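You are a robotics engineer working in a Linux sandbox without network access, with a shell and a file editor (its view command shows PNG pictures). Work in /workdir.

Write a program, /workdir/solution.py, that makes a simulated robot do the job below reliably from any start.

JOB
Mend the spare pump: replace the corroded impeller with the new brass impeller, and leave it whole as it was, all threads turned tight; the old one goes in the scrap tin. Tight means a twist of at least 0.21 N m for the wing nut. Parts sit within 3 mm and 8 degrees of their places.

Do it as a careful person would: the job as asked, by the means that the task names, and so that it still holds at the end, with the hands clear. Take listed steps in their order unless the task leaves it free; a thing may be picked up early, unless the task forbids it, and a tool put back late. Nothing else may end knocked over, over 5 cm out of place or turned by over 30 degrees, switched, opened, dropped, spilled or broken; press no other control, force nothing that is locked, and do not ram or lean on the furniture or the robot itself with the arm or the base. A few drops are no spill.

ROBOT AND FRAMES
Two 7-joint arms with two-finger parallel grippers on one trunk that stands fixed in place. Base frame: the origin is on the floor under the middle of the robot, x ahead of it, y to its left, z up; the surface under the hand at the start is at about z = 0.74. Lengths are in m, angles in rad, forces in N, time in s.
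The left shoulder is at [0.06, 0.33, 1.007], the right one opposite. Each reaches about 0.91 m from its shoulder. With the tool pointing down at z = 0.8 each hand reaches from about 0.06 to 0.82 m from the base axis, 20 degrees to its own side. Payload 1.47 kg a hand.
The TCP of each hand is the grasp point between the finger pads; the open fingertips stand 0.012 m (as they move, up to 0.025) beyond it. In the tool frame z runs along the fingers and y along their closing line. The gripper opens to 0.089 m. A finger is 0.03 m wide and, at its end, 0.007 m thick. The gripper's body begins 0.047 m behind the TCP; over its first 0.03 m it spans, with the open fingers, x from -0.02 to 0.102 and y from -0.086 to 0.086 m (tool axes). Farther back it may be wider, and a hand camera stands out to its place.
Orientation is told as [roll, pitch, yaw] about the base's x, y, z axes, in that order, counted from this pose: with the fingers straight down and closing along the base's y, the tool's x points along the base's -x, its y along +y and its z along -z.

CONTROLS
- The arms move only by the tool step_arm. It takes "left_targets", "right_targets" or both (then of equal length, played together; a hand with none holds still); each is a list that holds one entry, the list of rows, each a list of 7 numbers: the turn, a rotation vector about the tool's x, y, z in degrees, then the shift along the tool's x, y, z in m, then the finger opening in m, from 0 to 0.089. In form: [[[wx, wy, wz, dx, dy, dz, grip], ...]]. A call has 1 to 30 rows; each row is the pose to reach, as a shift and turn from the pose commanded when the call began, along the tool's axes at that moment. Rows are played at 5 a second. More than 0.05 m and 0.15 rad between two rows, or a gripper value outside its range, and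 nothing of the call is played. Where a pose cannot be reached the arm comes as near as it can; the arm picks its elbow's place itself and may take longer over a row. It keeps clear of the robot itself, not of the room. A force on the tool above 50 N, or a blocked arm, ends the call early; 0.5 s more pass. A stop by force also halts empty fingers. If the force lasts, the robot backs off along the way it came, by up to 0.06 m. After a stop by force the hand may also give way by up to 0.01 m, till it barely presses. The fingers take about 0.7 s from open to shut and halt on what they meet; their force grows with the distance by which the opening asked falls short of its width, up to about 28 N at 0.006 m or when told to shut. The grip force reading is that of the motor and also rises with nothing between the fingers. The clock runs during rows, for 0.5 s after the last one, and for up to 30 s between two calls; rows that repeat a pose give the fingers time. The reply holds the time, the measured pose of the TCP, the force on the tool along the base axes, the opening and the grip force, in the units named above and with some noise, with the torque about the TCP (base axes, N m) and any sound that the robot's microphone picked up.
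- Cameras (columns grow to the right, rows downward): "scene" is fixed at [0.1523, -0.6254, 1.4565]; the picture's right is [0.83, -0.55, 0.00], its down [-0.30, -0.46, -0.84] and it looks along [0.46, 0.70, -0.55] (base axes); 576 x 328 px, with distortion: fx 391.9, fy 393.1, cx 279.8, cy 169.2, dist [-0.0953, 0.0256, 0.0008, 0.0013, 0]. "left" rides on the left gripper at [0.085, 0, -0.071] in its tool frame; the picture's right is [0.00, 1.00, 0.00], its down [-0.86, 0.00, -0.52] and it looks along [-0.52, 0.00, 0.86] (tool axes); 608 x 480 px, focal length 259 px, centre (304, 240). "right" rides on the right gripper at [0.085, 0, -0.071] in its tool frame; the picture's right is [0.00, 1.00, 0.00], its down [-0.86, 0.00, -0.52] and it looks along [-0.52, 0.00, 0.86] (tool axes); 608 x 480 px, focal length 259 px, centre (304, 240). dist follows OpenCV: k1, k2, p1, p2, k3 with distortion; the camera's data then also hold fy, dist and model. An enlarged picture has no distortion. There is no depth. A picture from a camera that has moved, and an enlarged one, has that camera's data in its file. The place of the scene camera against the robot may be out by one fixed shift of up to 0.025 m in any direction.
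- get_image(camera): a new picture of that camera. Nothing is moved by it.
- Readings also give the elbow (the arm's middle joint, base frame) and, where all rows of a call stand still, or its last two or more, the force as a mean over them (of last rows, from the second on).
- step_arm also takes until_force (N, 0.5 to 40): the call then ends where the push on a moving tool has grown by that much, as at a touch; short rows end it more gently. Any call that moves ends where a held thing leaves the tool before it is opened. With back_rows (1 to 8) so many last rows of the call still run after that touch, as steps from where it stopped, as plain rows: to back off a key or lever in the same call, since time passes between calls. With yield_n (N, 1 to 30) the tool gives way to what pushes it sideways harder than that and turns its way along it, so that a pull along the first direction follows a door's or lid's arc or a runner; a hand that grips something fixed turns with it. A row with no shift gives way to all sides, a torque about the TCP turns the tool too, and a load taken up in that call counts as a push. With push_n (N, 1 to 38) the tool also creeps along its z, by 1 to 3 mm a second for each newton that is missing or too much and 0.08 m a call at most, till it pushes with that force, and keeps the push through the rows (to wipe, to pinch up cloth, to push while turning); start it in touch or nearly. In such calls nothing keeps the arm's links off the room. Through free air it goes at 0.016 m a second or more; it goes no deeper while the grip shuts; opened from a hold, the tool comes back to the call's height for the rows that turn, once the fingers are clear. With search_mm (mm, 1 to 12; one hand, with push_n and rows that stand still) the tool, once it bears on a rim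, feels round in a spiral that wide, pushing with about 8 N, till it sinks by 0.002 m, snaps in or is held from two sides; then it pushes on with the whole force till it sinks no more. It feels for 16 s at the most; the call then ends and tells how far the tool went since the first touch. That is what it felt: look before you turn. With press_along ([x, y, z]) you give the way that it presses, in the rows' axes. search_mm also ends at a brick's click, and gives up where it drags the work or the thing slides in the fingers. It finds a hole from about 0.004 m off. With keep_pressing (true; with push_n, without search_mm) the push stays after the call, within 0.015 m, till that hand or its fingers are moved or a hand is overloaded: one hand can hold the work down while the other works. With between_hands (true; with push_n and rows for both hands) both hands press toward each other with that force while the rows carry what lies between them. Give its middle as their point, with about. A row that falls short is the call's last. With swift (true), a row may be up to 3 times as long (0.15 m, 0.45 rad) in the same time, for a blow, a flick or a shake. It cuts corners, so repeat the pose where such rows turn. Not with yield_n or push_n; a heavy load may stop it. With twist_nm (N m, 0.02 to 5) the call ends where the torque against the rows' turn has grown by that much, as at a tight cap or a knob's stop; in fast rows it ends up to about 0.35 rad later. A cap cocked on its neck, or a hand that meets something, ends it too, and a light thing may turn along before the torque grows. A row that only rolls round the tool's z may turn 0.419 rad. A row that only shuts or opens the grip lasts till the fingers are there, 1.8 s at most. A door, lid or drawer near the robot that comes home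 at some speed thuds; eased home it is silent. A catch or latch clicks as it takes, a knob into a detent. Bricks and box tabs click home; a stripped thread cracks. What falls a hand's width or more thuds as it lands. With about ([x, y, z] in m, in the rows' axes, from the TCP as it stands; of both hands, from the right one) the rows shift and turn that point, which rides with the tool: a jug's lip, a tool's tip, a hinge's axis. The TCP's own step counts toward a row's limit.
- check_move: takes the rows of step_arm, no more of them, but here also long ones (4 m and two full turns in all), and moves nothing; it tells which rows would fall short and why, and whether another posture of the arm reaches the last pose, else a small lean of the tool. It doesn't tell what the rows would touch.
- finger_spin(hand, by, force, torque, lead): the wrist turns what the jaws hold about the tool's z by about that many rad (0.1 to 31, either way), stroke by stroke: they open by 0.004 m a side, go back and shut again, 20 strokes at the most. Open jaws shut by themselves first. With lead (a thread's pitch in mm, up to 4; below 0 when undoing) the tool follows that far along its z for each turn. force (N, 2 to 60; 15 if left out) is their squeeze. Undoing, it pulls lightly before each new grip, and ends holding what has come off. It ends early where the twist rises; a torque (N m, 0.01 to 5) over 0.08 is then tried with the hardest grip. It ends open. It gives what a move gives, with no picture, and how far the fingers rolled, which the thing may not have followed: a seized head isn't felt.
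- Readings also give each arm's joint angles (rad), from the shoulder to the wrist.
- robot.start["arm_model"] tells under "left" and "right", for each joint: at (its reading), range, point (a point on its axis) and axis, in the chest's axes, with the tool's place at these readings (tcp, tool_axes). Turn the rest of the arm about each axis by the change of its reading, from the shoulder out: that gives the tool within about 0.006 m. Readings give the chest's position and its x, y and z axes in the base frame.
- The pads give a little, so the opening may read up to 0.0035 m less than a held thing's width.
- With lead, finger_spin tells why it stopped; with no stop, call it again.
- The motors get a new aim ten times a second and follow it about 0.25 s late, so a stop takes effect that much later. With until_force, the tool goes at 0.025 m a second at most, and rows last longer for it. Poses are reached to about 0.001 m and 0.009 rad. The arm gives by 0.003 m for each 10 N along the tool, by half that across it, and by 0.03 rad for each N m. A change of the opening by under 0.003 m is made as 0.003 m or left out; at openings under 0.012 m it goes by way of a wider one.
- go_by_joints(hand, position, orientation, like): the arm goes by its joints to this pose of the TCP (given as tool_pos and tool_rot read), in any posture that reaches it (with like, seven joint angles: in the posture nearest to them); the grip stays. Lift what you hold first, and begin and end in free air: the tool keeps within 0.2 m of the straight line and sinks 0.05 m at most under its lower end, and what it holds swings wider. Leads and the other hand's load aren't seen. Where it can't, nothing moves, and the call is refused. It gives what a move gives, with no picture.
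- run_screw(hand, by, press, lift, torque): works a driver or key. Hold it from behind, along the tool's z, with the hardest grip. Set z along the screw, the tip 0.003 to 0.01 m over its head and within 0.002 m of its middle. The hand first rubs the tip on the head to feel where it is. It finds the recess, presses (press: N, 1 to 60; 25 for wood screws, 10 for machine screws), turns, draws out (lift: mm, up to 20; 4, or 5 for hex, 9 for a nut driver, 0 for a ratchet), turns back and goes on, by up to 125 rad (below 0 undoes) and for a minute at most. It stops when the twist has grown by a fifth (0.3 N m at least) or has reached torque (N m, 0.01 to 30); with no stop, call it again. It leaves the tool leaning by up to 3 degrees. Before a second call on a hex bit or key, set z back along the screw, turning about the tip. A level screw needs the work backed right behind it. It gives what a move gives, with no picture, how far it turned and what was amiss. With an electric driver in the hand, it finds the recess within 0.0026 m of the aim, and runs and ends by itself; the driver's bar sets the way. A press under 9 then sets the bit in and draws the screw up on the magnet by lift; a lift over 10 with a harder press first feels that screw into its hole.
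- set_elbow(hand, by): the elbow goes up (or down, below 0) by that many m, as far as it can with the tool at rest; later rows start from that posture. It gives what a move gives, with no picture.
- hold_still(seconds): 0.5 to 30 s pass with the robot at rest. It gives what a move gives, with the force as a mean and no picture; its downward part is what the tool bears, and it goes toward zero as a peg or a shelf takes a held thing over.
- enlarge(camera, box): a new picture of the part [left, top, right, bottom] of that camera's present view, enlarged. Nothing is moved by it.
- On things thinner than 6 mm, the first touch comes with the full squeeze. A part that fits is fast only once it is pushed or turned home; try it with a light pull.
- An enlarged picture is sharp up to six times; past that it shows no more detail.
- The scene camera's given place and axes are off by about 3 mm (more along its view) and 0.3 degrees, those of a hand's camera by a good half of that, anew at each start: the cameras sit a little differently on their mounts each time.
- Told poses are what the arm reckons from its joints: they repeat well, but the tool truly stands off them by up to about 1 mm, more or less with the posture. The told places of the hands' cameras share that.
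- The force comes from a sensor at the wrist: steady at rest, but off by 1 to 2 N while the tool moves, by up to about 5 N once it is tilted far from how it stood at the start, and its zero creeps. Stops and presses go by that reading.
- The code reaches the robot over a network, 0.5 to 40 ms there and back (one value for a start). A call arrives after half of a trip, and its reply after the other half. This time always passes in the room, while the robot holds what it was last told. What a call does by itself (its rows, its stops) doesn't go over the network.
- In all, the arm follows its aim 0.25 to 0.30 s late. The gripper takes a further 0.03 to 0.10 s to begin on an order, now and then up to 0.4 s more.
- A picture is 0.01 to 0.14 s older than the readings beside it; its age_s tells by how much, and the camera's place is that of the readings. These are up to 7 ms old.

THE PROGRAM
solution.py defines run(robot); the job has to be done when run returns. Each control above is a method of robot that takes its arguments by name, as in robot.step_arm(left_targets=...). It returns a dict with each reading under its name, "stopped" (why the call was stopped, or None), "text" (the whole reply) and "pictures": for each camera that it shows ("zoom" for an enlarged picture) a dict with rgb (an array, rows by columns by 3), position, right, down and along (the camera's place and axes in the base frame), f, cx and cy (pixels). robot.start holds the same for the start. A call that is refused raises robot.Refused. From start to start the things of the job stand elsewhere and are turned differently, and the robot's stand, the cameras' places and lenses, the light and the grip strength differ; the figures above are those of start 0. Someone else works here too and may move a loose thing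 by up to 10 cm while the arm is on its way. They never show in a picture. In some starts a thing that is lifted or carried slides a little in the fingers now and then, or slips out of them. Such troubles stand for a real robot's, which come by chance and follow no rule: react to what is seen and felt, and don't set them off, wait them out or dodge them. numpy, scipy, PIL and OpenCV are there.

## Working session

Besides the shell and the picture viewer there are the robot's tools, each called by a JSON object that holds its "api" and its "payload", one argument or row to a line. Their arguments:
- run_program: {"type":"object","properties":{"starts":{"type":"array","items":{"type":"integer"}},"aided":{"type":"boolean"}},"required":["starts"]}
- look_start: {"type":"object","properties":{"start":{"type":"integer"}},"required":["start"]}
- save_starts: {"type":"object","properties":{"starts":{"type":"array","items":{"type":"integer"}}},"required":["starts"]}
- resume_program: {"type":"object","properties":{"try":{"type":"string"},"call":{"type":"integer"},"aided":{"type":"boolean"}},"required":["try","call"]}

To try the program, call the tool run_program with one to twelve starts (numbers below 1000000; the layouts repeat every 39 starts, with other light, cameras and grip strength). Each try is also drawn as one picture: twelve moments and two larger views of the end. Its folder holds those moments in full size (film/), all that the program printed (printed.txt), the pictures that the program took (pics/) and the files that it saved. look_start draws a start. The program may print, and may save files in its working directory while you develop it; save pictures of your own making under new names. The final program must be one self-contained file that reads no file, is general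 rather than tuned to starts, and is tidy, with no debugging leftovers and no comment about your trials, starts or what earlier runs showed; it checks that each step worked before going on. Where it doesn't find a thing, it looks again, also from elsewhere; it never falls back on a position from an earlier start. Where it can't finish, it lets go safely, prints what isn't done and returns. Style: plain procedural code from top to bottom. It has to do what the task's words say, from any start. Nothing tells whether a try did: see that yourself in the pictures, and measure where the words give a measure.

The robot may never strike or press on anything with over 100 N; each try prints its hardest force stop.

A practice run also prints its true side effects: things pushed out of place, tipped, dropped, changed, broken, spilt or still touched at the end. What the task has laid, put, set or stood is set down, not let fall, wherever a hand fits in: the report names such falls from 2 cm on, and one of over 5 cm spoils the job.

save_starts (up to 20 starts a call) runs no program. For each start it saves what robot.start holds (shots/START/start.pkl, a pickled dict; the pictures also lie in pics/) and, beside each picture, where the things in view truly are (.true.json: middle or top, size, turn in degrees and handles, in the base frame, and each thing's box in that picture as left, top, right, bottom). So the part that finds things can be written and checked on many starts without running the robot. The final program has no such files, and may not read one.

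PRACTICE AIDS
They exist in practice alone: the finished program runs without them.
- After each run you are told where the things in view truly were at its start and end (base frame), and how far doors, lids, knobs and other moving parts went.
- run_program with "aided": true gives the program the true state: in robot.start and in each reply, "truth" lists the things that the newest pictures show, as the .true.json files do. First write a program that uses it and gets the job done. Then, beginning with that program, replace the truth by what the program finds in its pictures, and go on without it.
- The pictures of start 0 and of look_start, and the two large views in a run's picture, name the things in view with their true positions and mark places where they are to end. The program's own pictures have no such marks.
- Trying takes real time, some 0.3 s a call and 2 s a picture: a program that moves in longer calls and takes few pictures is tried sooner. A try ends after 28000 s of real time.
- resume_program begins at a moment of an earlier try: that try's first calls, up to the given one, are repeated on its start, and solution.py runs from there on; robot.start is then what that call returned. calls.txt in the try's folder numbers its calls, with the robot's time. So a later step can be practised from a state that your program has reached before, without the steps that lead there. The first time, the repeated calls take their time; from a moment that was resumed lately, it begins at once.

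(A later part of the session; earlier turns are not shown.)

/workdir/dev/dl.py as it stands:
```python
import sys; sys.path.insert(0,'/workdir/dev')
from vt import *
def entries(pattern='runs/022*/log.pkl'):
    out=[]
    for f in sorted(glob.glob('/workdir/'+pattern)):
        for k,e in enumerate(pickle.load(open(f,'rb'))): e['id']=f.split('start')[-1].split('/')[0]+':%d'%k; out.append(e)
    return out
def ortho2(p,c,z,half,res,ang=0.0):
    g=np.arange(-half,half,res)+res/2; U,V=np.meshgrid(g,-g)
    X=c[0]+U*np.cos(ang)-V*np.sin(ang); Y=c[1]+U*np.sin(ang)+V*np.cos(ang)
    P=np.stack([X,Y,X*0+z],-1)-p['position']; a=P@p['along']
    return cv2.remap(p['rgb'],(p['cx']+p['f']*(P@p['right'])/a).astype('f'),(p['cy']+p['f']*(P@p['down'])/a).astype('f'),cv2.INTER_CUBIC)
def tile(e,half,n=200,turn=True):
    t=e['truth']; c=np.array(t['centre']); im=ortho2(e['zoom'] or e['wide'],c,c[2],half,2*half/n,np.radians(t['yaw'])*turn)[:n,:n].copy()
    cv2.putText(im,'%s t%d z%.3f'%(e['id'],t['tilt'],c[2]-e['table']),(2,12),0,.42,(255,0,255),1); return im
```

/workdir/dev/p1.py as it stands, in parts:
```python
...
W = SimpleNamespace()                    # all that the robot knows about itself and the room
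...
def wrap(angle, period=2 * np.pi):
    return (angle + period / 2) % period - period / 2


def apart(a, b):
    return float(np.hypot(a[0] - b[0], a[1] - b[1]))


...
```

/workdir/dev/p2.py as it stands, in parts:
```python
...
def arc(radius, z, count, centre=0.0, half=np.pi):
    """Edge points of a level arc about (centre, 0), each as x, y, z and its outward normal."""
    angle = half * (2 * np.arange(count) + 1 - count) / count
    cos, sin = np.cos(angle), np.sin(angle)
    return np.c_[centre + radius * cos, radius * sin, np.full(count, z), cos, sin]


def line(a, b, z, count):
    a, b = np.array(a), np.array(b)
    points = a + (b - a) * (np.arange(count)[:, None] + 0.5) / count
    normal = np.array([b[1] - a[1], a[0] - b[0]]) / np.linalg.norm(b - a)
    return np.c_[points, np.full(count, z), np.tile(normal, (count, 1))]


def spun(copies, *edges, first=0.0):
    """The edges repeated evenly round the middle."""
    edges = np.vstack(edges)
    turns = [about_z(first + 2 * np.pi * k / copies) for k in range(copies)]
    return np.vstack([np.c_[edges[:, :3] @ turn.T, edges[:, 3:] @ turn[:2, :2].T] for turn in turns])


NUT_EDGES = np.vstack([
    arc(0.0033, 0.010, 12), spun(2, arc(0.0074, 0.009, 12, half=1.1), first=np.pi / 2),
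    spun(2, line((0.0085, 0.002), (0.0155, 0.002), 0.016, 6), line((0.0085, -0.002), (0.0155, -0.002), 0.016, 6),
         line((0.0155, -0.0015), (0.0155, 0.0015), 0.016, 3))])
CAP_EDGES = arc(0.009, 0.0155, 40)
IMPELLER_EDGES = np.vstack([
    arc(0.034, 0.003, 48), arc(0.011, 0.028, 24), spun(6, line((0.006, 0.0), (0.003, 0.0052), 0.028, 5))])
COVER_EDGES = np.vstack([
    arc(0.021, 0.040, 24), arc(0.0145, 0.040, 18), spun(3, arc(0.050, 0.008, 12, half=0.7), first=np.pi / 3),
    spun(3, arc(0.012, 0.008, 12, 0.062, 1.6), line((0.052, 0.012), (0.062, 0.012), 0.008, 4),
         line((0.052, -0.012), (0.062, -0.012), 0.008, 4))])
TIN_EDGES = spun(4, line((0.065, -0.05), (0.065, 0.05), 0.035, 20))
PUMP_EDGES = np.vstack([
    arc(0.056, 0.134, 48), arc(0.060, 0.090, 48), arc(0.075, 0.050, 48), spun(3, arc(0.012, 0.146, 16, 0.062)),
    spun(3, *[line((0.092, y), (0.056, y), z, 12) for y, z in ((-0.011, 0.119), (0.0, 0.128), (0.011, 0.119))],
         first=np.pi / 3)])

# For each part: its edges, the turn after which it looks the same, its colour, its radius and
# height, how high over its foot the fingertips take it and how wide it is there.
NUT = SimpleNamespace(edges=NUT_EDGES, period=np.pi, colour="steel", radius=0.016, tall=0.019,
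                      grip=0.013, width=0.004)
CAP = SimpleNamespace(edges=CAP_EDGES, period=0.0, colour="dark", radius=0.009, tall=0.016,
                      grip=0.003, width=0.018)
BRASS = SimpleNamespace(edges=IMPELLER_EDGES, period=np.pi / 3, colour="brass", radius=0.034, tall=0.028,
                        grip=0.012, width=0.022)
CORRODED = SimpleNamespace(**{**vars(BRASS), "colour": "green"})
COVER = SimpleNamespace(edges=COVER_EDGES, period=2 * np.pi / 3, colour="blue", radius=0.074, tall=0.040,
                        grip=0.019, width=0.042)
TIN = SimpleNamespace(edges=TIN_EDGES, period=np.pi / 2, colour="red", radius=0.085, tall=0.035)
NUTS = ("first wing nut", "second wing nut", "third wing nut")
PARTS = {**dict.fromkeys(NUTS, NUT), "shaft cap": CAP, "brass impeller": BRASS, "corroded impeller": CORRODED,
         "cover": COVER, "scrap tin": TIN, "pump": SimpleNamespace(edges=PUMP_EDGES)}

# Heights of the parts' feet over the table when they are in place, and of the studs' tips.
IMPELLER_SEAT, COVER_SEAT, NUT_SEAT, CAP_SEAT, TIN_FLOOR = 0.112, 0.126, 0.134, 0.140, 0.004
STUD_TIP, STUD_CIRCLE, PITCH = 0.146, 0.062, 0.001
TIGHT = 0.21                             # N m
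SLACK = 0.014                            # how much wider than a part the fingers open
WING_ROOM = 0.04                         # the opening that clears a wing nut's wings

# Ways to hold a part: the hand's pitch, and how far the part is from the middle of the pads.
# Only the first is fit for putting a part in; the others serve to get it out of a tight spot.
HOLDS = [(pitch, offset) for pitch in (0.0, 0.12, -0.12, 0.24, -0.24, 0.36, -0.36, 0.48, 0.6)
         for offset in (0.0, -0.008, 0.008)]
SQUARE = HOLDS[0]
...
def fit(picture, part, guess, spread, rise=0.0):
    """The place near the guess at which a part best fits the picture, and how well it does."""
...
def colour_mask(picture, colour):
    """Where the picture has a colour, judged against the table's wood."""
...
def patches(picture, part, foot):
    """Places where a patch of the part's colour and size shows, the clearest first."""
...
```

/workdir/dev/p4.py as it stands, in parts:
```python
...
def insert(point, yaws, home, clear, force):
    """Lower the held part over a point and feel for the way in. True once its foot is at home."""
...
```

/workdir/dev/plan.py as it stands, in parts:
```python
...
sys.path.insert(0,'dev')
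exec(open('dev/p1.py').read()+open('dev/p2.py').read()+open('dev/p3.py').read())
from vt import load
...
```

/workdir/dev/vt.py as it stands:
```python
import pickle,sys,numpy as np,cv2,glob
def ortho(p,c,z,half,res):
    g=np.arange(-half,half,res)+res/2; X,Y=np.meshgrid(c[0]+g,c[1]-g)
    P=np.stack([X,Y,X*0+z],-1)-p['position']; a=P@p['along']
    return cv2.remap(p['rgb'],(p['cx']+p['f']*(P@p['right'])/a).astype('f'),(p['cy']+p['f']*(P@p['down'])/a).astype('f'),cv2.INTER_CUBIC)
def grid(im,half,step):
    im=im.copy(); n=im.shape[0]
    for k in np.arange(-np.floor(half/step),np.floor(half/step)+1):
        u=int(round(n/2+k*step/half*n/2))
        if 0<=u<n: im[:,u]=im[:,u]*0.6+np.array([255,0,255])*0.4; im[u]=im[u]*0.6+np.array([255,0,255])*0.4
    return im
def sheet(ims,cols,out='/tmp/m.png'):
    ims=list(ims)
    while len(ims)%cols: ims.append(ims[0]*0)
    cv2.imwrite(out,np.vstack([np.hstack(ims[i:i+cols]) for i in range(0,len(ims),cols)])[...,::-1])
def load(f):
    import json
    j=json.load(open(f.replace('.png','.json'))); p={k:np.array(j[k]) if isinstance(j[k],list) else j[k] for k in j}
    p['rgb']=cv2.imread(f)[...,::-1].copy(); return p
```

View /tmp/m.png

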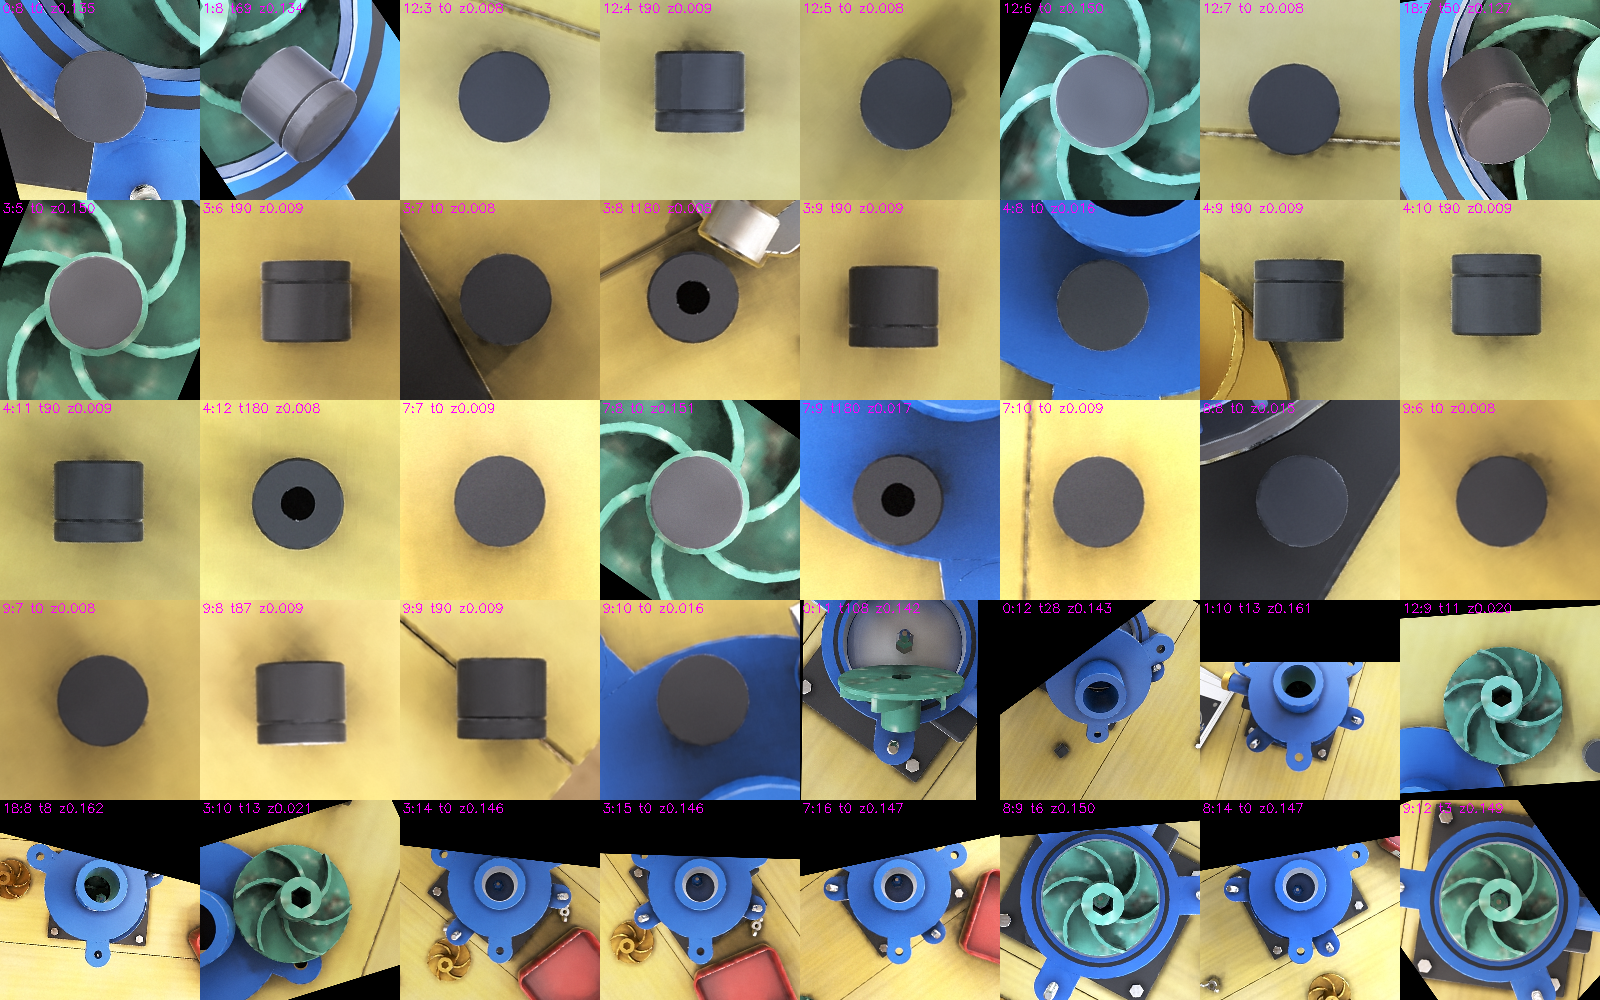

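```bash
cd /workdir && tail -22 runs/022_start4/trace.txt | cut -c1-170; cat > /tmp/a.py <<'E'
import sys; sys.path.insert(0,'dev')
from dl import *
E=entries(); ims=[]
for i in ('0:2','1:4','4:4','7:0','3:0','8:8'):
    e=[e for e in E if e['id']==i][0]; ims.append(cv2.resize(e['wide']['rgb'][:330,60:540],(528,363)))
sheet(ims,3)
E
python3 /tmp/a.py; python3 - <<'E'
import pickle
s=pickle.load(open('/workdir/shots/0/start.pkl','rb')); m=s['arm_model']['left']
for k in m: print(k,m[k])
E
```

```text
    #407 t702 l n11 {'until_force': 4.0} p 0.5148 0.2930 0.7590 l 0.002 -0.001 y 3.424 F -0.3 0.6 -0.3 Mz -0.01 w 0.0560 q 0.2 -0.1 0.33 
    #408 t704 l n1  p 0.5146 0.2931 0.7589 l 0.001 -0.002 y 3.426 F -1.7 0.6 1.7 Mz 0.09 w 0.0420 q 0.2 -0.1 0.33 
   > lift left cover (0.0000,0.0000) 25.0000
    #409 t705 l n6 {'until_force': 25.0} p 0.5144 0.2933 0.7745 l 0.002 -0.001 y 3.424 F -0.7 0.0 -2.9 Mz -0.03 w 0.0420 q 0.2 -0.1 0.33 
   < lift True
  > fetch cover
 #410 t707 l n6  p 0.5146 0.2933 0.9503 l 0.002 -0.001 y 3.424 F -0.8 0.3 -2.7 Mz -0.03 w 0.0420 q 0.2 -0.1 0.37 
 #411 t709 l n7  p 0.6804 0.1496 0.9499 l 0.001 -0.002 y 3.565 F 0.0 0.3 -2.8 Mz -0.02 w 0.0420 q 0.3 -0.1 0.67 
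 #412 t710 l n2  p 0.6799 0.1505 0.9329 l -0.001 -0.003 y 3.565 F -0.1 0.2 -3.2 Mz -0.02 w 0.0420 q 0.4 -0.1 0.67 
 #413 enlarge {'camera': 'left', 'box': [42, 66, 565, 480]}
 HELD cover [0.6799 0.1505 0.9329 -0.0010 -0.0026 3.5652] rise 0.0190 turn -4.220 
 #414 t711 l n1  p 0.6802 0.1503 0.9335 l -0.001 -0.003 y 3.565 F -0.3 0.5 -0.4 Mz -0.01 w 0.0495 q 0.3 -0.1 0.67 
 #415 hold_still {'seconds': 2.0}
 #416 t715 l n1  p 0.6801 0.1505 0.9792 l -0.001 -0.003 y 3.565 F 0.3 0.2 -0.3 Mz -0.02 w 0.0495 q 0.3 -0.1 0.68 
 #417 get_image {'camera': 'left'}
 #418 get_image {'camera': 'scene'}
 #419 t718 l n6  p 0.7051 0.0529 1.0400 l -0.018 -0.200 y 3.044 F -0.1 0.5 -0.4 Mz -0.05 w 0.0000 q 0.4 -0.0 0.33 
 #420 get_image {'camera': 'left'}
 #421 t720 l n5  p 0.6845 0.2548 1.0410 l -0.004 0.002 y 3.039 F -0.5 -0.3 -0.1 Mz -0.03 w 0.0000 q 0.1 -0.0 0.01 
 #422 get_image {'camera': 'left'}
 #423 t721 l n5  p 0.4851 0.1549 1.0401 l -0.002 -0.002 y 3.042 F 0.2 0.5 -0.3 Mz -0.02 w 0.0000 q 0.3 0.1 0.29 
 #424 get_image {'camera': 'left'}
at [1.82317, -0.7676, -0.9711, 1.96402, -0.61383, 1.65667, -2.19144]
range [[-3.05433, 3.05433], [-2.02458, 2.05949], [-3.05433, 3.05433], [-0.05236, 3.15905], [-3.05433, 3.05433], [-1.65806, 3.10669], [-3.05433, 3.05433]]
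point [[0.06, 0.33, 0.0], [0.06, 0.33, 0.0], [0.1108, 0.527, 0.2108], [0.1474, 0.4955, 0.2314], [0.3786, 0.248, 0.3241], [0.3786, 0.248, 0.3241], [0.4228, 0.1861, 0.2272]]
axis [[0.0, 0.0, -1.0], [0.9683, -0.2497, 0.0], [-0.1734, -0.6724, -0.7196], [0.6949, 0.4342, -0.5732], [-0.5782, 0.8113, -0.0863], [0.8143, 0.5804, 0.0008], [-0.0009, 0.0, 1.0]]
slides [False, False, False, False, False, False, False]
tcp [0.423, 0.1861, 0.0774]
tool_axes [[-1.0, 0.0014, -0.0009], [0.0014, 1.0, 0.0], [0.0009, 0.0, -1.0]]
```

View /tmp/m.png

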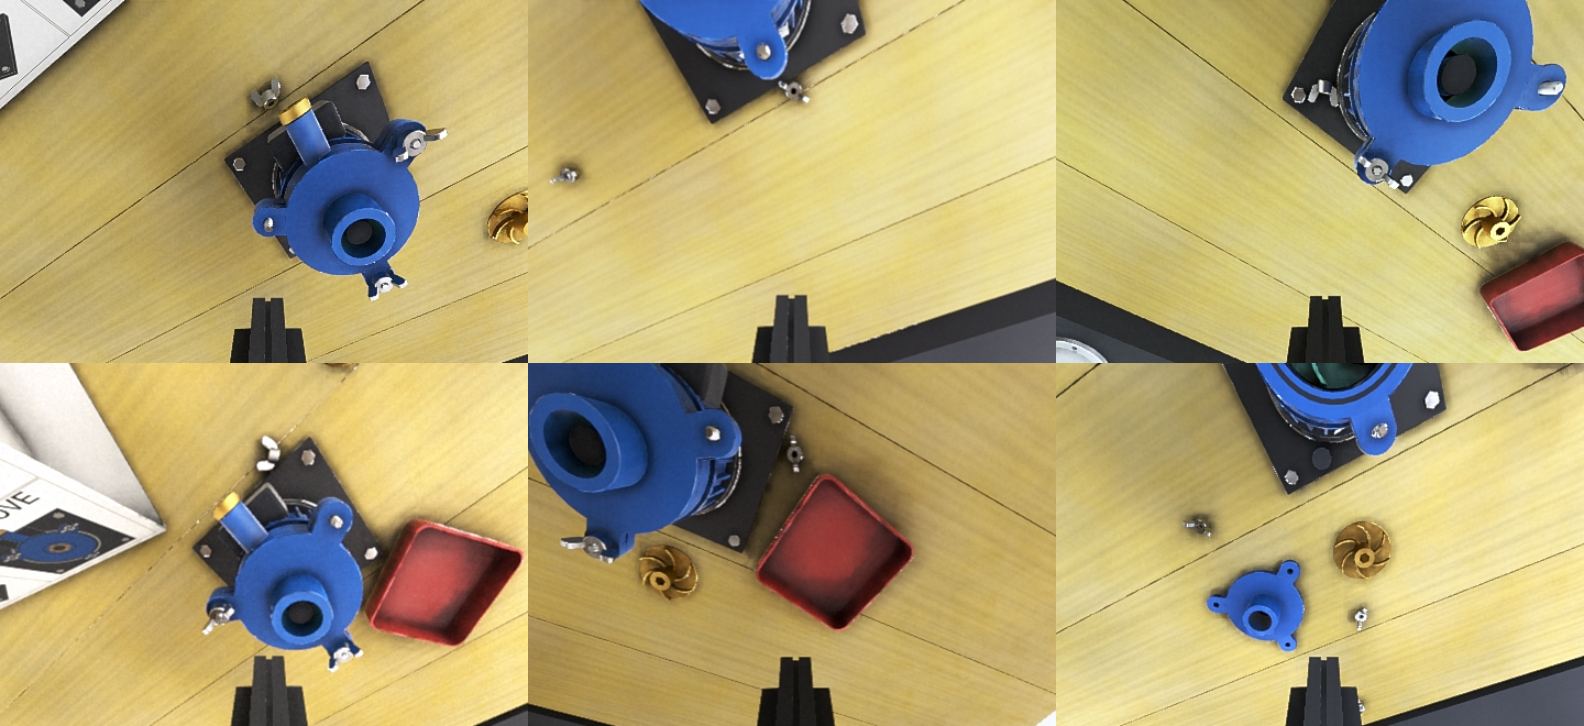

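View /workdir/runs/022_start4/film.png

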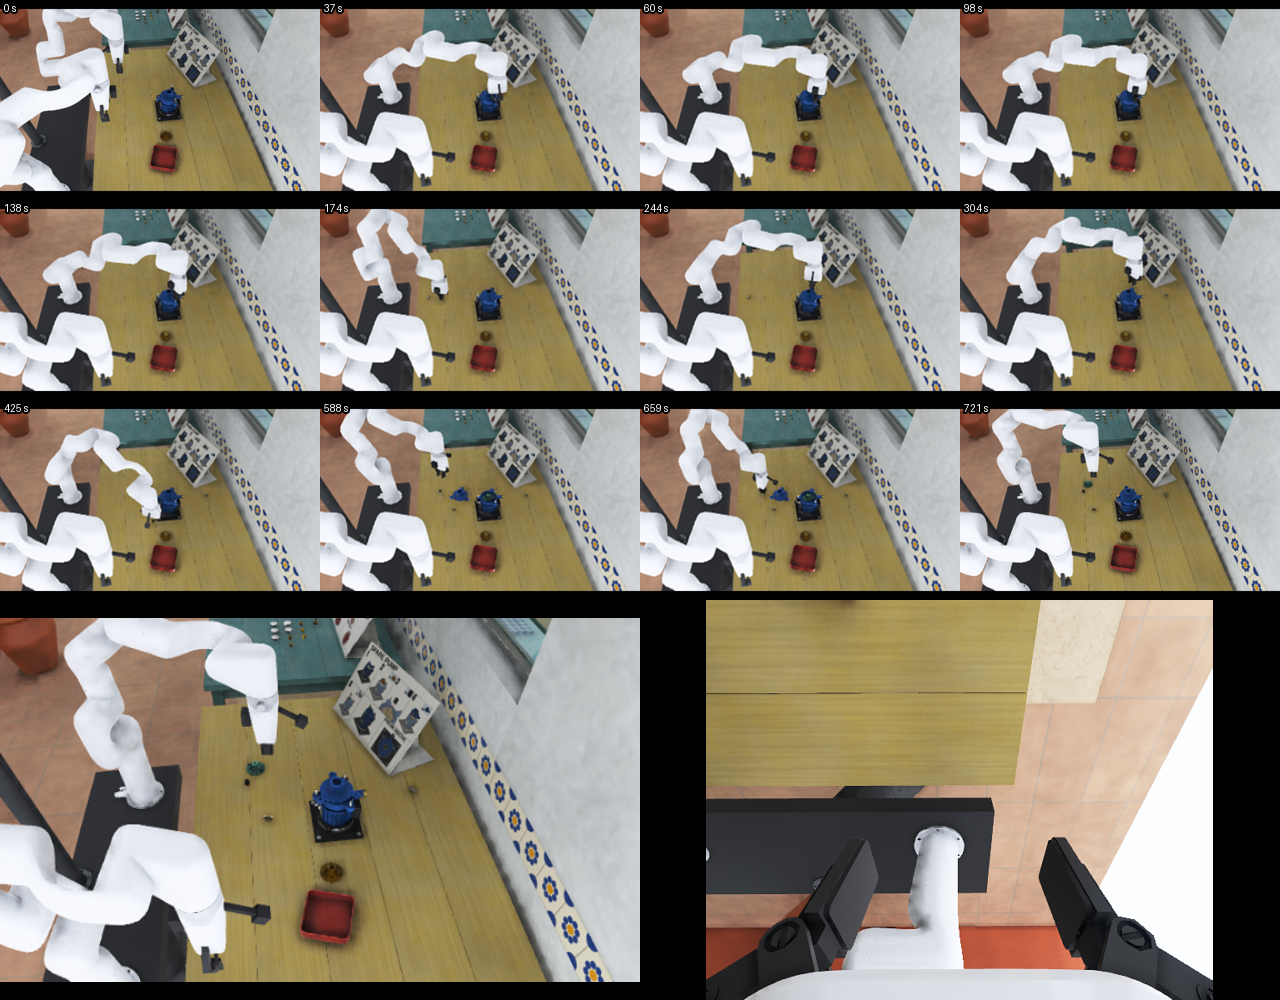

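```bash
cd /workdir
python3 - <<'E'
s=open('dev/p2.py').read()
s=s.replace('''def spun(copies''','''def outline(z, *corners):
    """Edge points along a line through these corners, and along its mirror image."""
    sides = [line(a, b, z, int(np.ceil(apart(a, b) / 0.0013))) for a, b in zip(corners, corners[1:])]
    return np.vstack([*sides, *[side * [1, -1, 1, 1, -1] for side in sides]])


def spun(copies''')
old=s[s.index("PUMP_EDGES = "):s.index("NUTS = (")]
new='''PUMP_EDGES = np.vstack([
    arc(0.056, 0.134, 48), arc(0.060, 0.090, 48), spun(3, arc(0.012, 0.146, 16, 0.062)),
    outline(0.119, (-0.056, 0.011), (-0.092, 0.011)), line((-0.092, 0.0), (-0.056, 0.0), 0.128, 12),
    outline(0.085, (-0.05, 0.024), (-0.075, 0.024), (-0.075, 0.0)),
    outline(0.008, (0.08, 0.0), (0.08, 0.085), (-0.08, 0.085), (-0.08, 0.0)),
    spun(4, arc(0.007, 0.013, 12, 0.096), first=np.pi / 4)])

# The ways in which a fallen part can lie. Its x points to its foot; it is gripped along its y.
NUT_ON_SIDE = SimpleNamespace(period=2 * np.pi, radius=0.016, tall=0.015, edges=outline(
    0.0075, (0.0095, 0.0), (0.0095, 0.0072), (0.0065, 0.0072), (0.0047, 0.0112), (-0.006, 0.0147),
    (-0.0085, 0.0137), (-0.0095, 0.011), (-0.0083, 0.0084), (-0.0007, 0.006), (-0.0007, 0.0)))
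NUT_ON_HEAD = SimpleNamespace(period=np.pi, radius=0.016, tall=0.019, edges=np.vstack([
    arc(0.0033, 0.019, 12), arc(0.0073, 0.019, 30), spun(2, outline(0.009, (0.002, 0.0085), (0.002, 0.0155)))]))
CAP_ON_SIDE = SimpleNamespace(period=2 * np.pi, radius=0.012, tall=0.018, edges=np.vstack([
    outline(0.009, (0.008, 0.0), (0.008, 0.009), (-0.008, 0.009), (-0.008, 0.0)),
    outline(0.016, (-0.0036, 0.0), (-0.0036, 0.007)), outline(0.016, (-0.0048, 0.0), (-0.0048, 0.007))]))
CAP_ON_HEAD = SimpleNamespace(period=0.0, radius=0.009, tall=0.016,
                              edges=np.vstack([CAP_EDGES, arc(0.0033, 0.016, 16)]))

# For each part: its edges, the turn after which it looks the same, its colour, its radius and
# height, how high over its foot the fingertips take it, how wide it is there and how it may fall.
NUT = SimpleNamespace(edges=NUT_EDGES, period=np.pi, colour="steel", radius=0.016, tall=0.019,
                      grip=0.013, width=0.004, lies=(NUT_ON_SIDE, NUT_ON_HEAD))
CAP = SimpleNamespace(edges=CAP_EDGES, period=0.0, colour="dark", radius=0.009, tall=0.016,
                      grip=0.003, width=0.018, lies=(CAP_ON_SIDE, CAP_ON_HEAD))
BRASS = SimpleNamespace(edges=IMPELLER_EDGES, period=np.pi / 3, colour="brass", radius=0.034, tall=0.028,
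                        grip=0.012, width=0.022, lies=())
CORRODED = SimpleNamespace(**{**vars(BRASS), "colour": "green"})
COVER = SimpleNamespace(edges=COVER_EDGES, period=2 * np.pi / 3, colour="blue", radius=0.074, tall=0.040,
                        grip=0.019, width=0.042, lies=())
TIN = SimpleNamespace(edges=TIN_EDGES, period=np.pi / 2, colour="red", radius=0.085, tall=0.035, lies=())
'''
s=s.replace(old,new)
open('dev/p2.py','w').write(s)
E
cat > dev/lies.py <<'E'
import sys,time; sys.path.insert(0,'/workdir/dev')
from dl import *
exec(open('/workdir/dev/p1.py').read()+open('/workdir/dev/p2.py').read())
rng=np.random.default_rng(0)
for e in entries():
    t=e['truth']; part=PARTS[e['name']]; c=np.array(t['centre']); W.table=e['table']
    if sys.argv[1] not in e['name'] or e['zoom'] is None: continue
    high=c[2]>.84
    g=np.r_[c[:2]+rng.uniform(-.004,.004,2),W.table+(.13 if high else .002),0]
    out=[]; t0=time.time()
    for lie in (part,*part.lies):
        p,s=fit(e['zoom'],lie,g,.008+.3*part.radius,.012 if high else 0)
        out.append((s,s*len(lie.edges)**.5,p))
    k=int(np.argmax([o[1] for o in out])); p=out[k][2]
    want=0 if t['tilt']<45 else 1 if t['tilt']<150 else 2
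    print('%-6s t%3d z%.3f'%(e['id'],t['tilt'],c[2]-W.table),' '.join('%.2f(%.1f)'%o[:2] for o in out),'->',k,'' if k==want else 'WRONG','err %.1f'%(1e3*apart(p,c)),'dz %.0f'%(1e3*(p[2]-t['foot_top_z'][0])),'yaw %.0f'%np.degrees(wrap(p[3]-np.radians(t['yaw']))),'%.1fs'%(time.time()-t0))
E
python3 dev/lies.py nut > /tmp/n.txt; grep -vE "t  0 z0.(01|15).* -> 0  " /tmp/n.txt; echo; grep -E "t  0 z0.(01|15).* -> 0  " /tmp/n.txt | awk 'NR%5==0'; python3 dev/lies.py cap
```

```text
0:0    t 35 z0.152 0.36(2.9) 0.12(1.1) 0.35(2.9) -> 0  err 0.7 dz -17 yaw -0 3.9s
0:1    t 90 z0.008 0.15(1.2) 0.45(4.2) 0.15(1.2) -> 1  err 0.5 dz 6 yaw -90 0.5s
0:2    t120 z0.008 0.11(0.9) 0.22(2.1) 0.11(0.9) -> 1  err 1.6 dz 6 yaw 89 0.5s
0:4    t 90 z0.008 0.08(0.7) 0.40(3.7) 0.13(1.0) -> 1  err 0.6 dz 6 yaw 91 0.5s
0:5    t120 z0.008 0.11(0.9) 0.26(2.4) 0.12(1.0) -> 1  err 0.4 dz 6 yaw 92 0.5s
1:2    t  0 z0.011 0.46(3.8) 0.13(1.2) 0.47(3.8) -> 2 WRONG err 1.0 dz 1 yaw -90 0.5s
1:3    t 90 z0.008 0.12(0.9) 0.45(4.2) 0.11(0.9) -> 1  err 0.7 dz 6 yaw 89 0.5s
1:4    t  4 z0.011 0.12(1.0) 0.16(1.5) 0.39(3.2) -> 2 WRONG err 1.3 dz 2 yaw -91 0.5s
11:0   t  0 z0.145 0.53(4.3) 0.12(1.1) 0.48(3.9) -> 0  err 1.4 dz 6 yaw 1 3.6s
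11:2   t 90 z0.008 0.13(1.1) 0.39(3.6) 0.10(0.8) -> 1  err 2.6 dz 6 yaw -92 0.5s
11:3   t 90 z0.008 0.11(0.9) 0.41(3.8) 0.13(1.1) -> 1  err 2.2 dz 6 yaw -90 0.5s
11:6   t  0 z0.151 0.46(3.7) 0.11(1.0) 0.49(4.0) -> 2 WRONG err 1.8 dz 3 yaw -89 3.8s
12:2   t 90 z0.007 0.10(0.8) 0.32(2.9) 0.15(1.2) -> 1  err 1.5 dz 7 yaw -91 0.5s
14:0   t 90 z0.007 0.09(0.7) 0.39(3.6) 0.11(0.9) -> 1  err 2.2 dz 7 yaw -90 0.5s
14:3   t 27 z0.151 0.35(2.8) 0.17(1.6) 0.36(2.9) -> 2 WRONG err 1.3 dz -12 yaw 81 3.9s
18:0   t  0 z0.150 0.48(3.9) 0.18(1.6) 0.48(3.9) -> 2 WRONG err 1.1 dz -14 yaw 89 3.5s
18:2   t 33 z0.151 0.20(1.6) 0.19(1.7) 0.29(2.3) -> 2 WRONG err 1.3 dz -18 yaw 13 3.7s
18:5   t 90 z0.141 0.13(1.0) 0.35(3.3) 0.13(1.1) -> 1  err 0.4 dz -3 yaw -89 3.4s
18:6   t 90 z0.007 0.09(0.7) 0.33(3.0) 0.16(1.3) -> 1  err 1.7 dz 7 yaw -91 0.5s
2:1    t 90 z0.009 0.10(0.8) 0.42(3.9) 0.13(1.1) -> 1  err 2.0 dz 5 yaw -90 0.5s
2:2    t 90 z0.009 0.11(0.9) 0.41(3.8) 0.14(1.1) -> 1  err 1.5 dz 5 yaw -91 0.5s
2:4    t  0 z0.152 0.49(4.0) 0.15(1.4) 0.51(4.1) -> 2 WRONG err 2.0 dz -4 yaw -89 3.3s
3:4    t 90 z0.007 0.12(1.0) 0.32(2.9) 0.12(1.0) -> 1  err 0.6 dz 7 yaw 92 0.5s
4:1    t 24 z0.151 0.32(2.6) 0.15(1.4) 0.32(2.6) -> 2 WRONG err 3.2 dz -17 yaw -94 3.6s
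4:2    t  0 z0.010 0.42(3.4) 0.11(1.0) 0.42(3.4) -> 2 WRONG err 1.3 dz 2 yaw -90 0.5s
4:4    t 90 z0.013 0.11(0.9) 0.42(3.9) 0.13(1.1) -> 1  err 1.2 dz 1 yaw 90 0.5s
4:5    t180 z0.010 0.33(2.7) 0.13(1.2) 0.32(2.6) -> 0 WRONG err 2.4 dz 2 yaw 1 0.5s
4:6    t 90 z0.007 0.13(1.0) 0.34(3.2) 0.09(0.7) -> 1  err 0.9 dz 7 yaw 89 0.5s
7:0    t 90 z0.008 0.16(1.3) 0.36(3.3) 0.16(1.3) -> 1  err 0.2 dz 6 yaw -92 0.5s
8:0    t  0 z0.145 0.47(3.8) 0.14(1.3) 0.47(3.8) -> 2 WRONG err 0.4 dz -13 yaw 90 3.6s
8:3    t  0 z0.151 0.54(4.4) 0.20(1.8) 0.56(4.5) -> 2 WRONG err 1.1 dz 4 yaw -89 3.5s
8:4    t 90 z0.008 0.12(1.0) 0.40(3.7) 0.15(1.3) -> 1  err 2.3 dz 6 yaw -88 0.5s
9:0    t  0 z0.144 0.52(4.2) 0.15(1.4) 0.45(3.6) -> 0  err 0.6 dz 3 yaw -0 3.9s
9:2    t 90 z0.007 0.15(1.2) 0.29(2.6) 0.16(1.3) -> 1  err 0.3 dz 7 yaw -88 0.5s

1:1    t  0 z0.151 0.56(4.6) 0.14(1.3) 0.54(4.4) -> 0  err 1.2 dz 3 yaw -2 3.6s
11:4   t  0 z0.151 0.49(4.0) 0.15(1.4) 0.45(3.6) -> 0  err 1.8 dz -1 yaw -1 3.6s
14:2   t  0 z0.010 0.43(3.5) 0.09(0.9) 0.38(3.1) -> 0  err 1.0 dz 2 yaw 1 0.5s
18:3   t  0 z0.150 0.47(3.8) 0.14(1.3) 0.43(3.5) -> 0  err 1.0 dz -5 yaw -1 3.6s
2:6    t  0 z0.012 0.40(3.2) 0.12(1.1) 0.37(3.0) -> 0  err 1.4 dz 0 yaw 180 0.5s
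4:0    t  0 z0.150 0.56(4.6) 0.18(1.6) 0.53(4.3) -> 0  err 1.0 dz 6 yaw 1 3.8s
7:3    t  0 z0.151 0.52(4.2) 0.21(2.0) 0.48(3.9) -> 0  err 0.6 dz 5 yaw -2 3.7s
8:2    t  0 z0.011 0.42(3.4) 0.10(0.9) 0.39(3.1) -> 0  err 1.0 dz 1 yaw -0 0.5s
9:3    t  0 z0.010 0.46(3.7) 0.11(1.0) 0.44(3.5) -> 0  err 0.3 dz 2 yaw -0 0.5s
0:8    t  0 z0.135 0.47(3.0) 0.28(2.5) 0.34(2.5) -> 0  err 0.4 dz -8 yaw 82 3.2s
1:8    t 69 z0.134 0.20(1.3) 0.23(2.0) 0.18(1.3) -> 1  err 19.0 dz 21 yaw -9 3.3s
12:3   t  0 z0.008 0.63(4.0) 0.15(1.3) 0.45(3.3) -> 0  err 1.0 dz 2 yaw 72 0.2s
12:4   t 90 z0.009 0.23(1.5) 0.46(4.1) 0.19(1.4) -> 1  err 1.8 dz 4 yaw 91 0.3s
12:5   t  0 z0.008 0.52(3.3) 0.16(1.4) 0.37(2.8) -> 0  err 1.6 dz 2 yaw -31 0.3s
12:6   t  0 z0.150 0.45(2.8) 0.12(1.0) 0.32(2.4) -> 0  err 0.5 dz -11 yaw -50 3.1s
12:7   t  0 z0.008 0.53(3.3) 0.16(1.4) 0.38(2.8) -> 0  err 2.0 dz 2 yaw -93 0.2s
18:7   t 50 z0.127 0.23(1.5) 0.20(1.8) 0.15(1.1) -> 1  err 12.1 dz 31 yaw -17 2.9s
3:5    t  0 z0.150 0.45(2.8) 0.19(1.7) 0.32(2.4) -> 0  err 1.1 dz -12 yaw -147 3.0s
3:6    t 90 z0.009 0.20(1.2) 0.41(3.6) 0.16(1.2) -> 1  err 1.3 dz 4 yaw -90 0.2s
3:7    t  0 z0.008 0.48(3.0) 0.16(1.4) 0.34(2.6) -> 0  err 1.2 dz 2 yaw -61 0.2s
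3:8    t180 z0.008 0.54(3.4) 0.17(1.5) 0.53(4.0) -> 2  err 1.3 dz 2 yaw 118 0.2s
3:9    t 90 z0.009 0.23(1.4) 0.42(3.7) 0.17(1.3) -> 1  err 1.4 dz 4 yaw 91 0.2s
4:8    t  0 z0.016 0.47(2.9) 0.20(1.8) 0.33(2.5) -> 0  err 1.1 dz -6 yaw 69 0.2s
4:9    t 90 z0.009 0.21(1.3) 0.41(3.6) 0.18(1.3) -> 1  err 0.3 dz 4 yaw -91 0.2s
4:10   t 90 z0.009 0.22(1.4) 0.48(4.2) 0.17(1.3) -> 1  err 1.1 dz 4 yaw -90 0.2s
4:11   t 90 z0.009 0.21(1.3) 0.44(3.9) 0.17(1.3) -> 1  err 0.4 dz 4 yaw 90 0.2s
4:12   t180 z0.008 0.64(4.0) 0.18(1.6) 0.63(4.7) -> 2  err 0.9 dz 2 yaw 65 0.2s
7:7    t  0 z0.009 0.59(3.8) 0.16(1.4) 0.43(3.2) -> 0  err 0.3 dz 1 yaw -172 0.2s
7:8    t  0 z0.151 0.42(2.7) 0.19(1.7) 0.30(2.2) -> 0  err 1.0 dz -14 yaw 130 2.9s
7:9    t180 z0.017 0.50(3.2) 0.17(1.5) 0.50(3.8) -> 2  err 0.9 dz -7 yaw -23 0.2s
7:10   t  0 z0.009 0.61(3.9) 0.16(1.4) 0.43(3.3) -> 0  err 0.4 dz 1 yaw 178 0.2s
8:8    t  0 z0.015 0.44(2.8) 0.16(1.4) 0.31(2.3) -> 0  err 1.0 dz -5 yaw 149 0.2s
9:6    t  0 z0.008 0.53(3.3) 0.16(1.4) 0.37(2.8) -> 0  err 0.3 dz 2 yaw 47 0.2s
9:7    t  0 z0.008 0.59(3.7) 0.16(1.4) 0.41(3.1) -> 0  err 0.5 dz 2 yaw -171 0.2s
9:8    t 87 z0.009 0.23(1.5) 0.39(3.5) 0.16(1.2) -> 1  err 0.4 dz 5 yaw 92 0.2s
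9:9    t 90 z0.009 0.22(1.4) 0.45(4.0) 0.18(1.3) -> 1  err 0.9 dz 6 yaw 89 0.2s
9:10   t  0 z0.016 0.44(2.8) 0.16(1.4) 0.31(2.3) -> 0  err 0.3 dz -6 yaw -164 0.3s
```

```bash
cd /workdir && python3 - <<'E'
s=open('dev/p2.py').read()
old=s[s.index("NUT_ON_HEAD = "):s.index("CAP_ON_SIDE = ")]
new='''NUT_ON_WINGS = SimpleNamespace(period=2 * np.pi, radius=0.016, tall=0.015, edges=outline(
    0.007, (0.012, 0.0), (0.0113, 0.004), (0.0085, 0.0072), (0.0035, 0.0073), (0.002, 0.0115), (-0.0063, 0.0152),
    (-0.0086, 0.0137), (-0.009, 0.011), (-0.0075, 0.0084), (-0.0015, 0.006), (-0.003, 0.0)))
'''
s=s.replace(old,new)
s=s.replace('''CAP_ON_HEAD = ''','''CAP_ASLANT = SimpleNamespace(period=2 * np.pi, radius=0.012, tall=0.02, edges=outline(
    0.009, (0.0114, 0.0), (0.0108, 0.0045), (0.0092, 0.0078), (0.0069, 0.009), (-0.0069, 0.009),
    (-0.0092, 0.0078), (-0.0108, 0.0045), (-0.0114, 0.0)))
CAP_ON_HEAD = ''')
s=s.replace("(NUT_ON_SIDE, NUT_ON_HEAD)","(NUT_ON_SIDE, NUT_ON_WINGS)").replace("(CAP_ON_SIDE, CAP_ON_HEAD)","(CAP_ON_SIDE, CAP_ASLANT, CAP_ON_HEAD)")
open('dev/p2.py','w').write(s)
s=open('dev/lies.py').read()
s=s.replace("or e['zoom'] is None: continue","or e['zoom'] is None or (len(sys.argv)>2 and e['id'] not in sys.argv[2:]): continue")
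open('dev/lies.py','w').write(s)
E
python3 dev/lies.py nut 0:2 0:5 0:1 18:2 4:5 9:2 3:4; python3 dev/lies.py cap 1:8 18:7 0:8 12:4 12:3 3:8 9:8 8:8; python3 dev/lies.py cover;  python3 dev/lies.py imp | grep -v "t  0 z0.01"
cat > dev/ranks.py <<'E'
import sys,time; sys.path.insert(0,'/workdir/dev')
from dl import *
exec(open('/workdir/dev/p1.py').read()+open('/workdir/dev/p2.py').read())
for key in ('nut','cap','imp','cover'):
  out=[]
  for e in entries():
    if key not in e['name']: continue
    t=e['truth']; part=PARTS[e['name']]; c=np.array(t['centre']); W.table=e['table']; high=c[2]>.84
    gs=patches(e['wide'],part,.13 if high else 0.0)
    gs=[g for g in gs if (apart(g,e['pump'])<.09 if high else apart(g,e['pump'])>.056)]
    d=[apart(g,c) for g in gs]; k=int(np.argmin(d)) if d else -1
    ok=d and d[k]<.008+.3*part.radius
    out.append((k if ok else 'X%s%s(t%d,%d)'%(e['id'],'H' if high else '',t['tilt'],1e3*d[k] if d else -1)))
  print(key,*out)
E
python3 dev/ranks.py
```

```text
0:1    t 90 z0.008 0.14(1.1) 0.45(4.2) 0.26(2.4) -> 1  err 0.5 dz 6 yaw -90 0.6s
0:2    t120 z0.008 0.14(1.1) 0.22(2.1) 0.24(2.2) -> 2 WRONG err 2.1 dz 6 yaw 90 0.6s
0:5    t120 z0.008 0.11(0.9) 0.26(2.4) 0.31(2.8) -> 2 WRONG err 0.6 dz 6 yaw 90 0.6s
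18:2   t 33 z0.151 0.21(1.7) 0.19(1.7) 0.31(2.8) -> 2 WRONG err 3.8 dz -5 yaw 117 4.7s
3:4    t 90 z0.007 0.12(0.9) 0.31(2.9) 0.11(1.0) -> 1  err 0.9 dz 7 yaw 92 0.8s
4:5    t180 z0.010 0.33(2.7) 0.13(1.2) 0.08(0.8) -> 0 WRONG err 2.4 dz 2 yaw 0 0.6s
9:2    t 90 z0.007 0.16(1.3) 0.29(2.7) 0.11(1.0) -> 1  err 0.5 dz 7 yaw -90 0.7s
0:8    t  0 z0.135 0.47(3.0) 0.28(2.5) 0.18(1.4) 0.34(2.5) -> 0  err 0.4 dz -8 yaw 82 5.1s
1:8    t 69 z0.134 0.20(1.3) 0.23(2.0) 0.41(3.2) 0.18(1.3) -> 2 WRONG err 1.0 dz 1 yaw -39 5.3s
12:3   t  0 z0.008 0.63(4.0) 0.15(1.3) 0.26(2.0) 0.45(3.3) -> 0  err 1.0 dz 2 yaw 72 0.4s
12:4   t 90 z0.009 0.23(1.5) 0.46(4.1) 0.29(2.2) 0.19(1.4) -> 1  err 1.8 dz 4 yaw 91 0.4s
18:7   t 50 z0.127 0.24(1.5) 0.21(1.9) 0.24(1.8) 0.16(1.2) -> 1  err 19.7 dz 27 yaw -11 4.9s
3:8    t180 z0.008 0.54(3.4) 0.16(1.5) 0.24(1.8) 0.53(4.0) -> 3 WRONG err 1.3 dz 2 yaw 118 0.4s
8:8    t  0 z0.015 0.44(2.8) 0.16(1.4) 0.24(1.8) 0.31(2.3) -> 0  err 1.1 dz -5 yaw 149 0.4s
9:8    t 87 z0.009 0.20(1.3) 0.40(3.5) 0.30(2.3) 0.15(1.1) -> 1  err 0.3 dz 5 yaw 92 0.4s
0:12   t 28 z0.143 0.17(1.9) -> 0  err 2.0 dz 25 yaw 111 5.3s
1:9    t  0 z0.021 0.52(6.1) -> 0  err 11.1 dz 1 yaw 150 0.8s
1:10   t 13 z0.161 0.29(3.4) -> 0  err 5.7 dz 8 yaw 151 5.0s
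18:8   t  8 z0.162 0.34(4.0) -> 0  err 10.2 dz 16 yaw 30 5.7s
18:9   t  0 z0.020 0.48(5.6) -> 0  err 10.8 dz 2 yaw 149 0.8s
3:14   t  0 z0.146 0.49(5.8) -> 0  err 13.1 dz -1 yaw 31 5.2s
3:15   t  0 z0.146 0.48(5.6) -> 0  err 12.2 dz -1 yaw 30 5.1s
7:15   t  0 z0.021 0.50(5.9) -> 0  err 11.7 dz 1 yaw 30 0.7s
7:16   t  0 z0.147 0.49(5.7) -> 0  err 12.1 dz -1 yaw 150 5.6s
8:13   t  0 z0.021 0.50(5.9) -> 0  err 11.3 dz 1 yaw 30 0.8s
8:14   t  0 z0.147 0.50(5.9) -> 0  err 12.2 dz -1 yaw 151 5.6s
9:15   t  0 z0.020 0.50(5.9) -> 0  err 12.3 dz 2 yaw 149 0.7s
0:10   t  0 z0.127 0.50(5.1) -> 0  err 0.3 dz 15 yaw -29 0.6s
0:11   t108 z0.142 0.21(2.1) -> 0 WRONG err 27.7 dz 36 yaw -39 0.6s
12:8   t  0 z0.126 0.49(4.9) -> 0  err 1.2 dz 16 yaw 29 0.6s
12:9   t 11 z0.020 0.33(3.3) -> 0  err 2.6 dz 3 yaw -31 0.1s
3:10   t 13 z0.021 0.26(2.6) -> 0  err 5.2 dz 5 yaw 143 0.1s
3:12   t  0 z0.126 0.52(5.2) -> 0  err 0.7 dz 16 yaw 31 0.8s
7:12   t  0 z0.127 0.49(4.9) -> 0  err 0.8 dz 13 yaw 89 0.6s
7:13   t  0 z0.127 0.48(4.9) -> 0  err 0.6 dz 14 yaw 29 0.6s
8:9    t  6 z0.150 0.45(4.6) -> 0  err 2.3 dz 12 yaw 89 0.6s
8:10   t  0 z0.127 0.50(5.0) -> 0  err 1.3 dz 16 yaw 29 0.6s
8:11   t  0 z0.127 0.48(4.8) -> 0  err 0.6 dz 15 yaw 89 0.6s
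8:12   t  0 z0.127 0.49(5.0) -> 0  err 0.3 dz 16 yaw 30 0.7s
9:11   t  0 z0.126 0.51(5.2) -> 0  err 0.4 dz 15 yaw 28 0.6s
9:12   t  3 z0.149 0.48(4.9) -> 0  err 0.3 dz 11 yaw -31 0.6s
nut 0 2 2 4 0 0 0 5 2 0 8 1 2 7 0 8 1 3 0 1 0 0 0 8 0 0 1 2 0 0 0 9 0 1 1 2 0 1 0 0 1 0 0 1 1 1 2 2 1 3 1 0 1 1 10 9 X4:4(t90,17) 4 0 3 1 X7:1(t0,495) 1 1 X7:4(t0,332) 0 6 1 3 0 1 0 0 X8:6(t0,229) X8:7(t0,228) 1 3 5 0 0 1
cap 2 3 0 0 0 4 0 X18:7H(t50,33) 3 0 0 0 0 0 0 0 0 0 0 4 0 0 X8:8(t0,30) 0 0 0 X9:9(t90,-1) 0
imp 0 0 0 0 0 0 0 0 0 0 0 0 0 0 0 0 0 0 0 0 0
cover 0 0 0 0 0 0 0 0 0 0 0 0
```

```bash
cd /workdir && cat > /tmp/a.py <<'E'
import sys,time; sys.path.insert(0,'/workdir/dev')
from dl import *
exec(open('/workdir/dev/p1.py').read()+open('/workdir/dev/p2.py').read())
E={e['id']:e for e in entries()}; rows=[[],[],[],[]]
for i in ('7:1','7:4','8:6','8:7','4:4','4:2','0:3','9:9'):
    e=E[i]; c=np.array(e['truth']['centre']); W.table=e['table']; p=e['wide']
    rows[0].append(ortho2(p,c,c[2],.04,.0004)[:200,:200]); rows[1].append(tile(e,.04,turn=False))
    for r,col in ((2,PARTS[e['name']].colour),(3,'wood')):
        rows[r].append(ortho2({**p,'rgb':np.uint8(np.dstack([colour_mask(p,col)]*3)*255)},c,c[2],.04,.0004)[:200,:200])
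sheet(sum(rows,[]),8)
E
python3 /tmp/a.py
```

```text
(no output)
```

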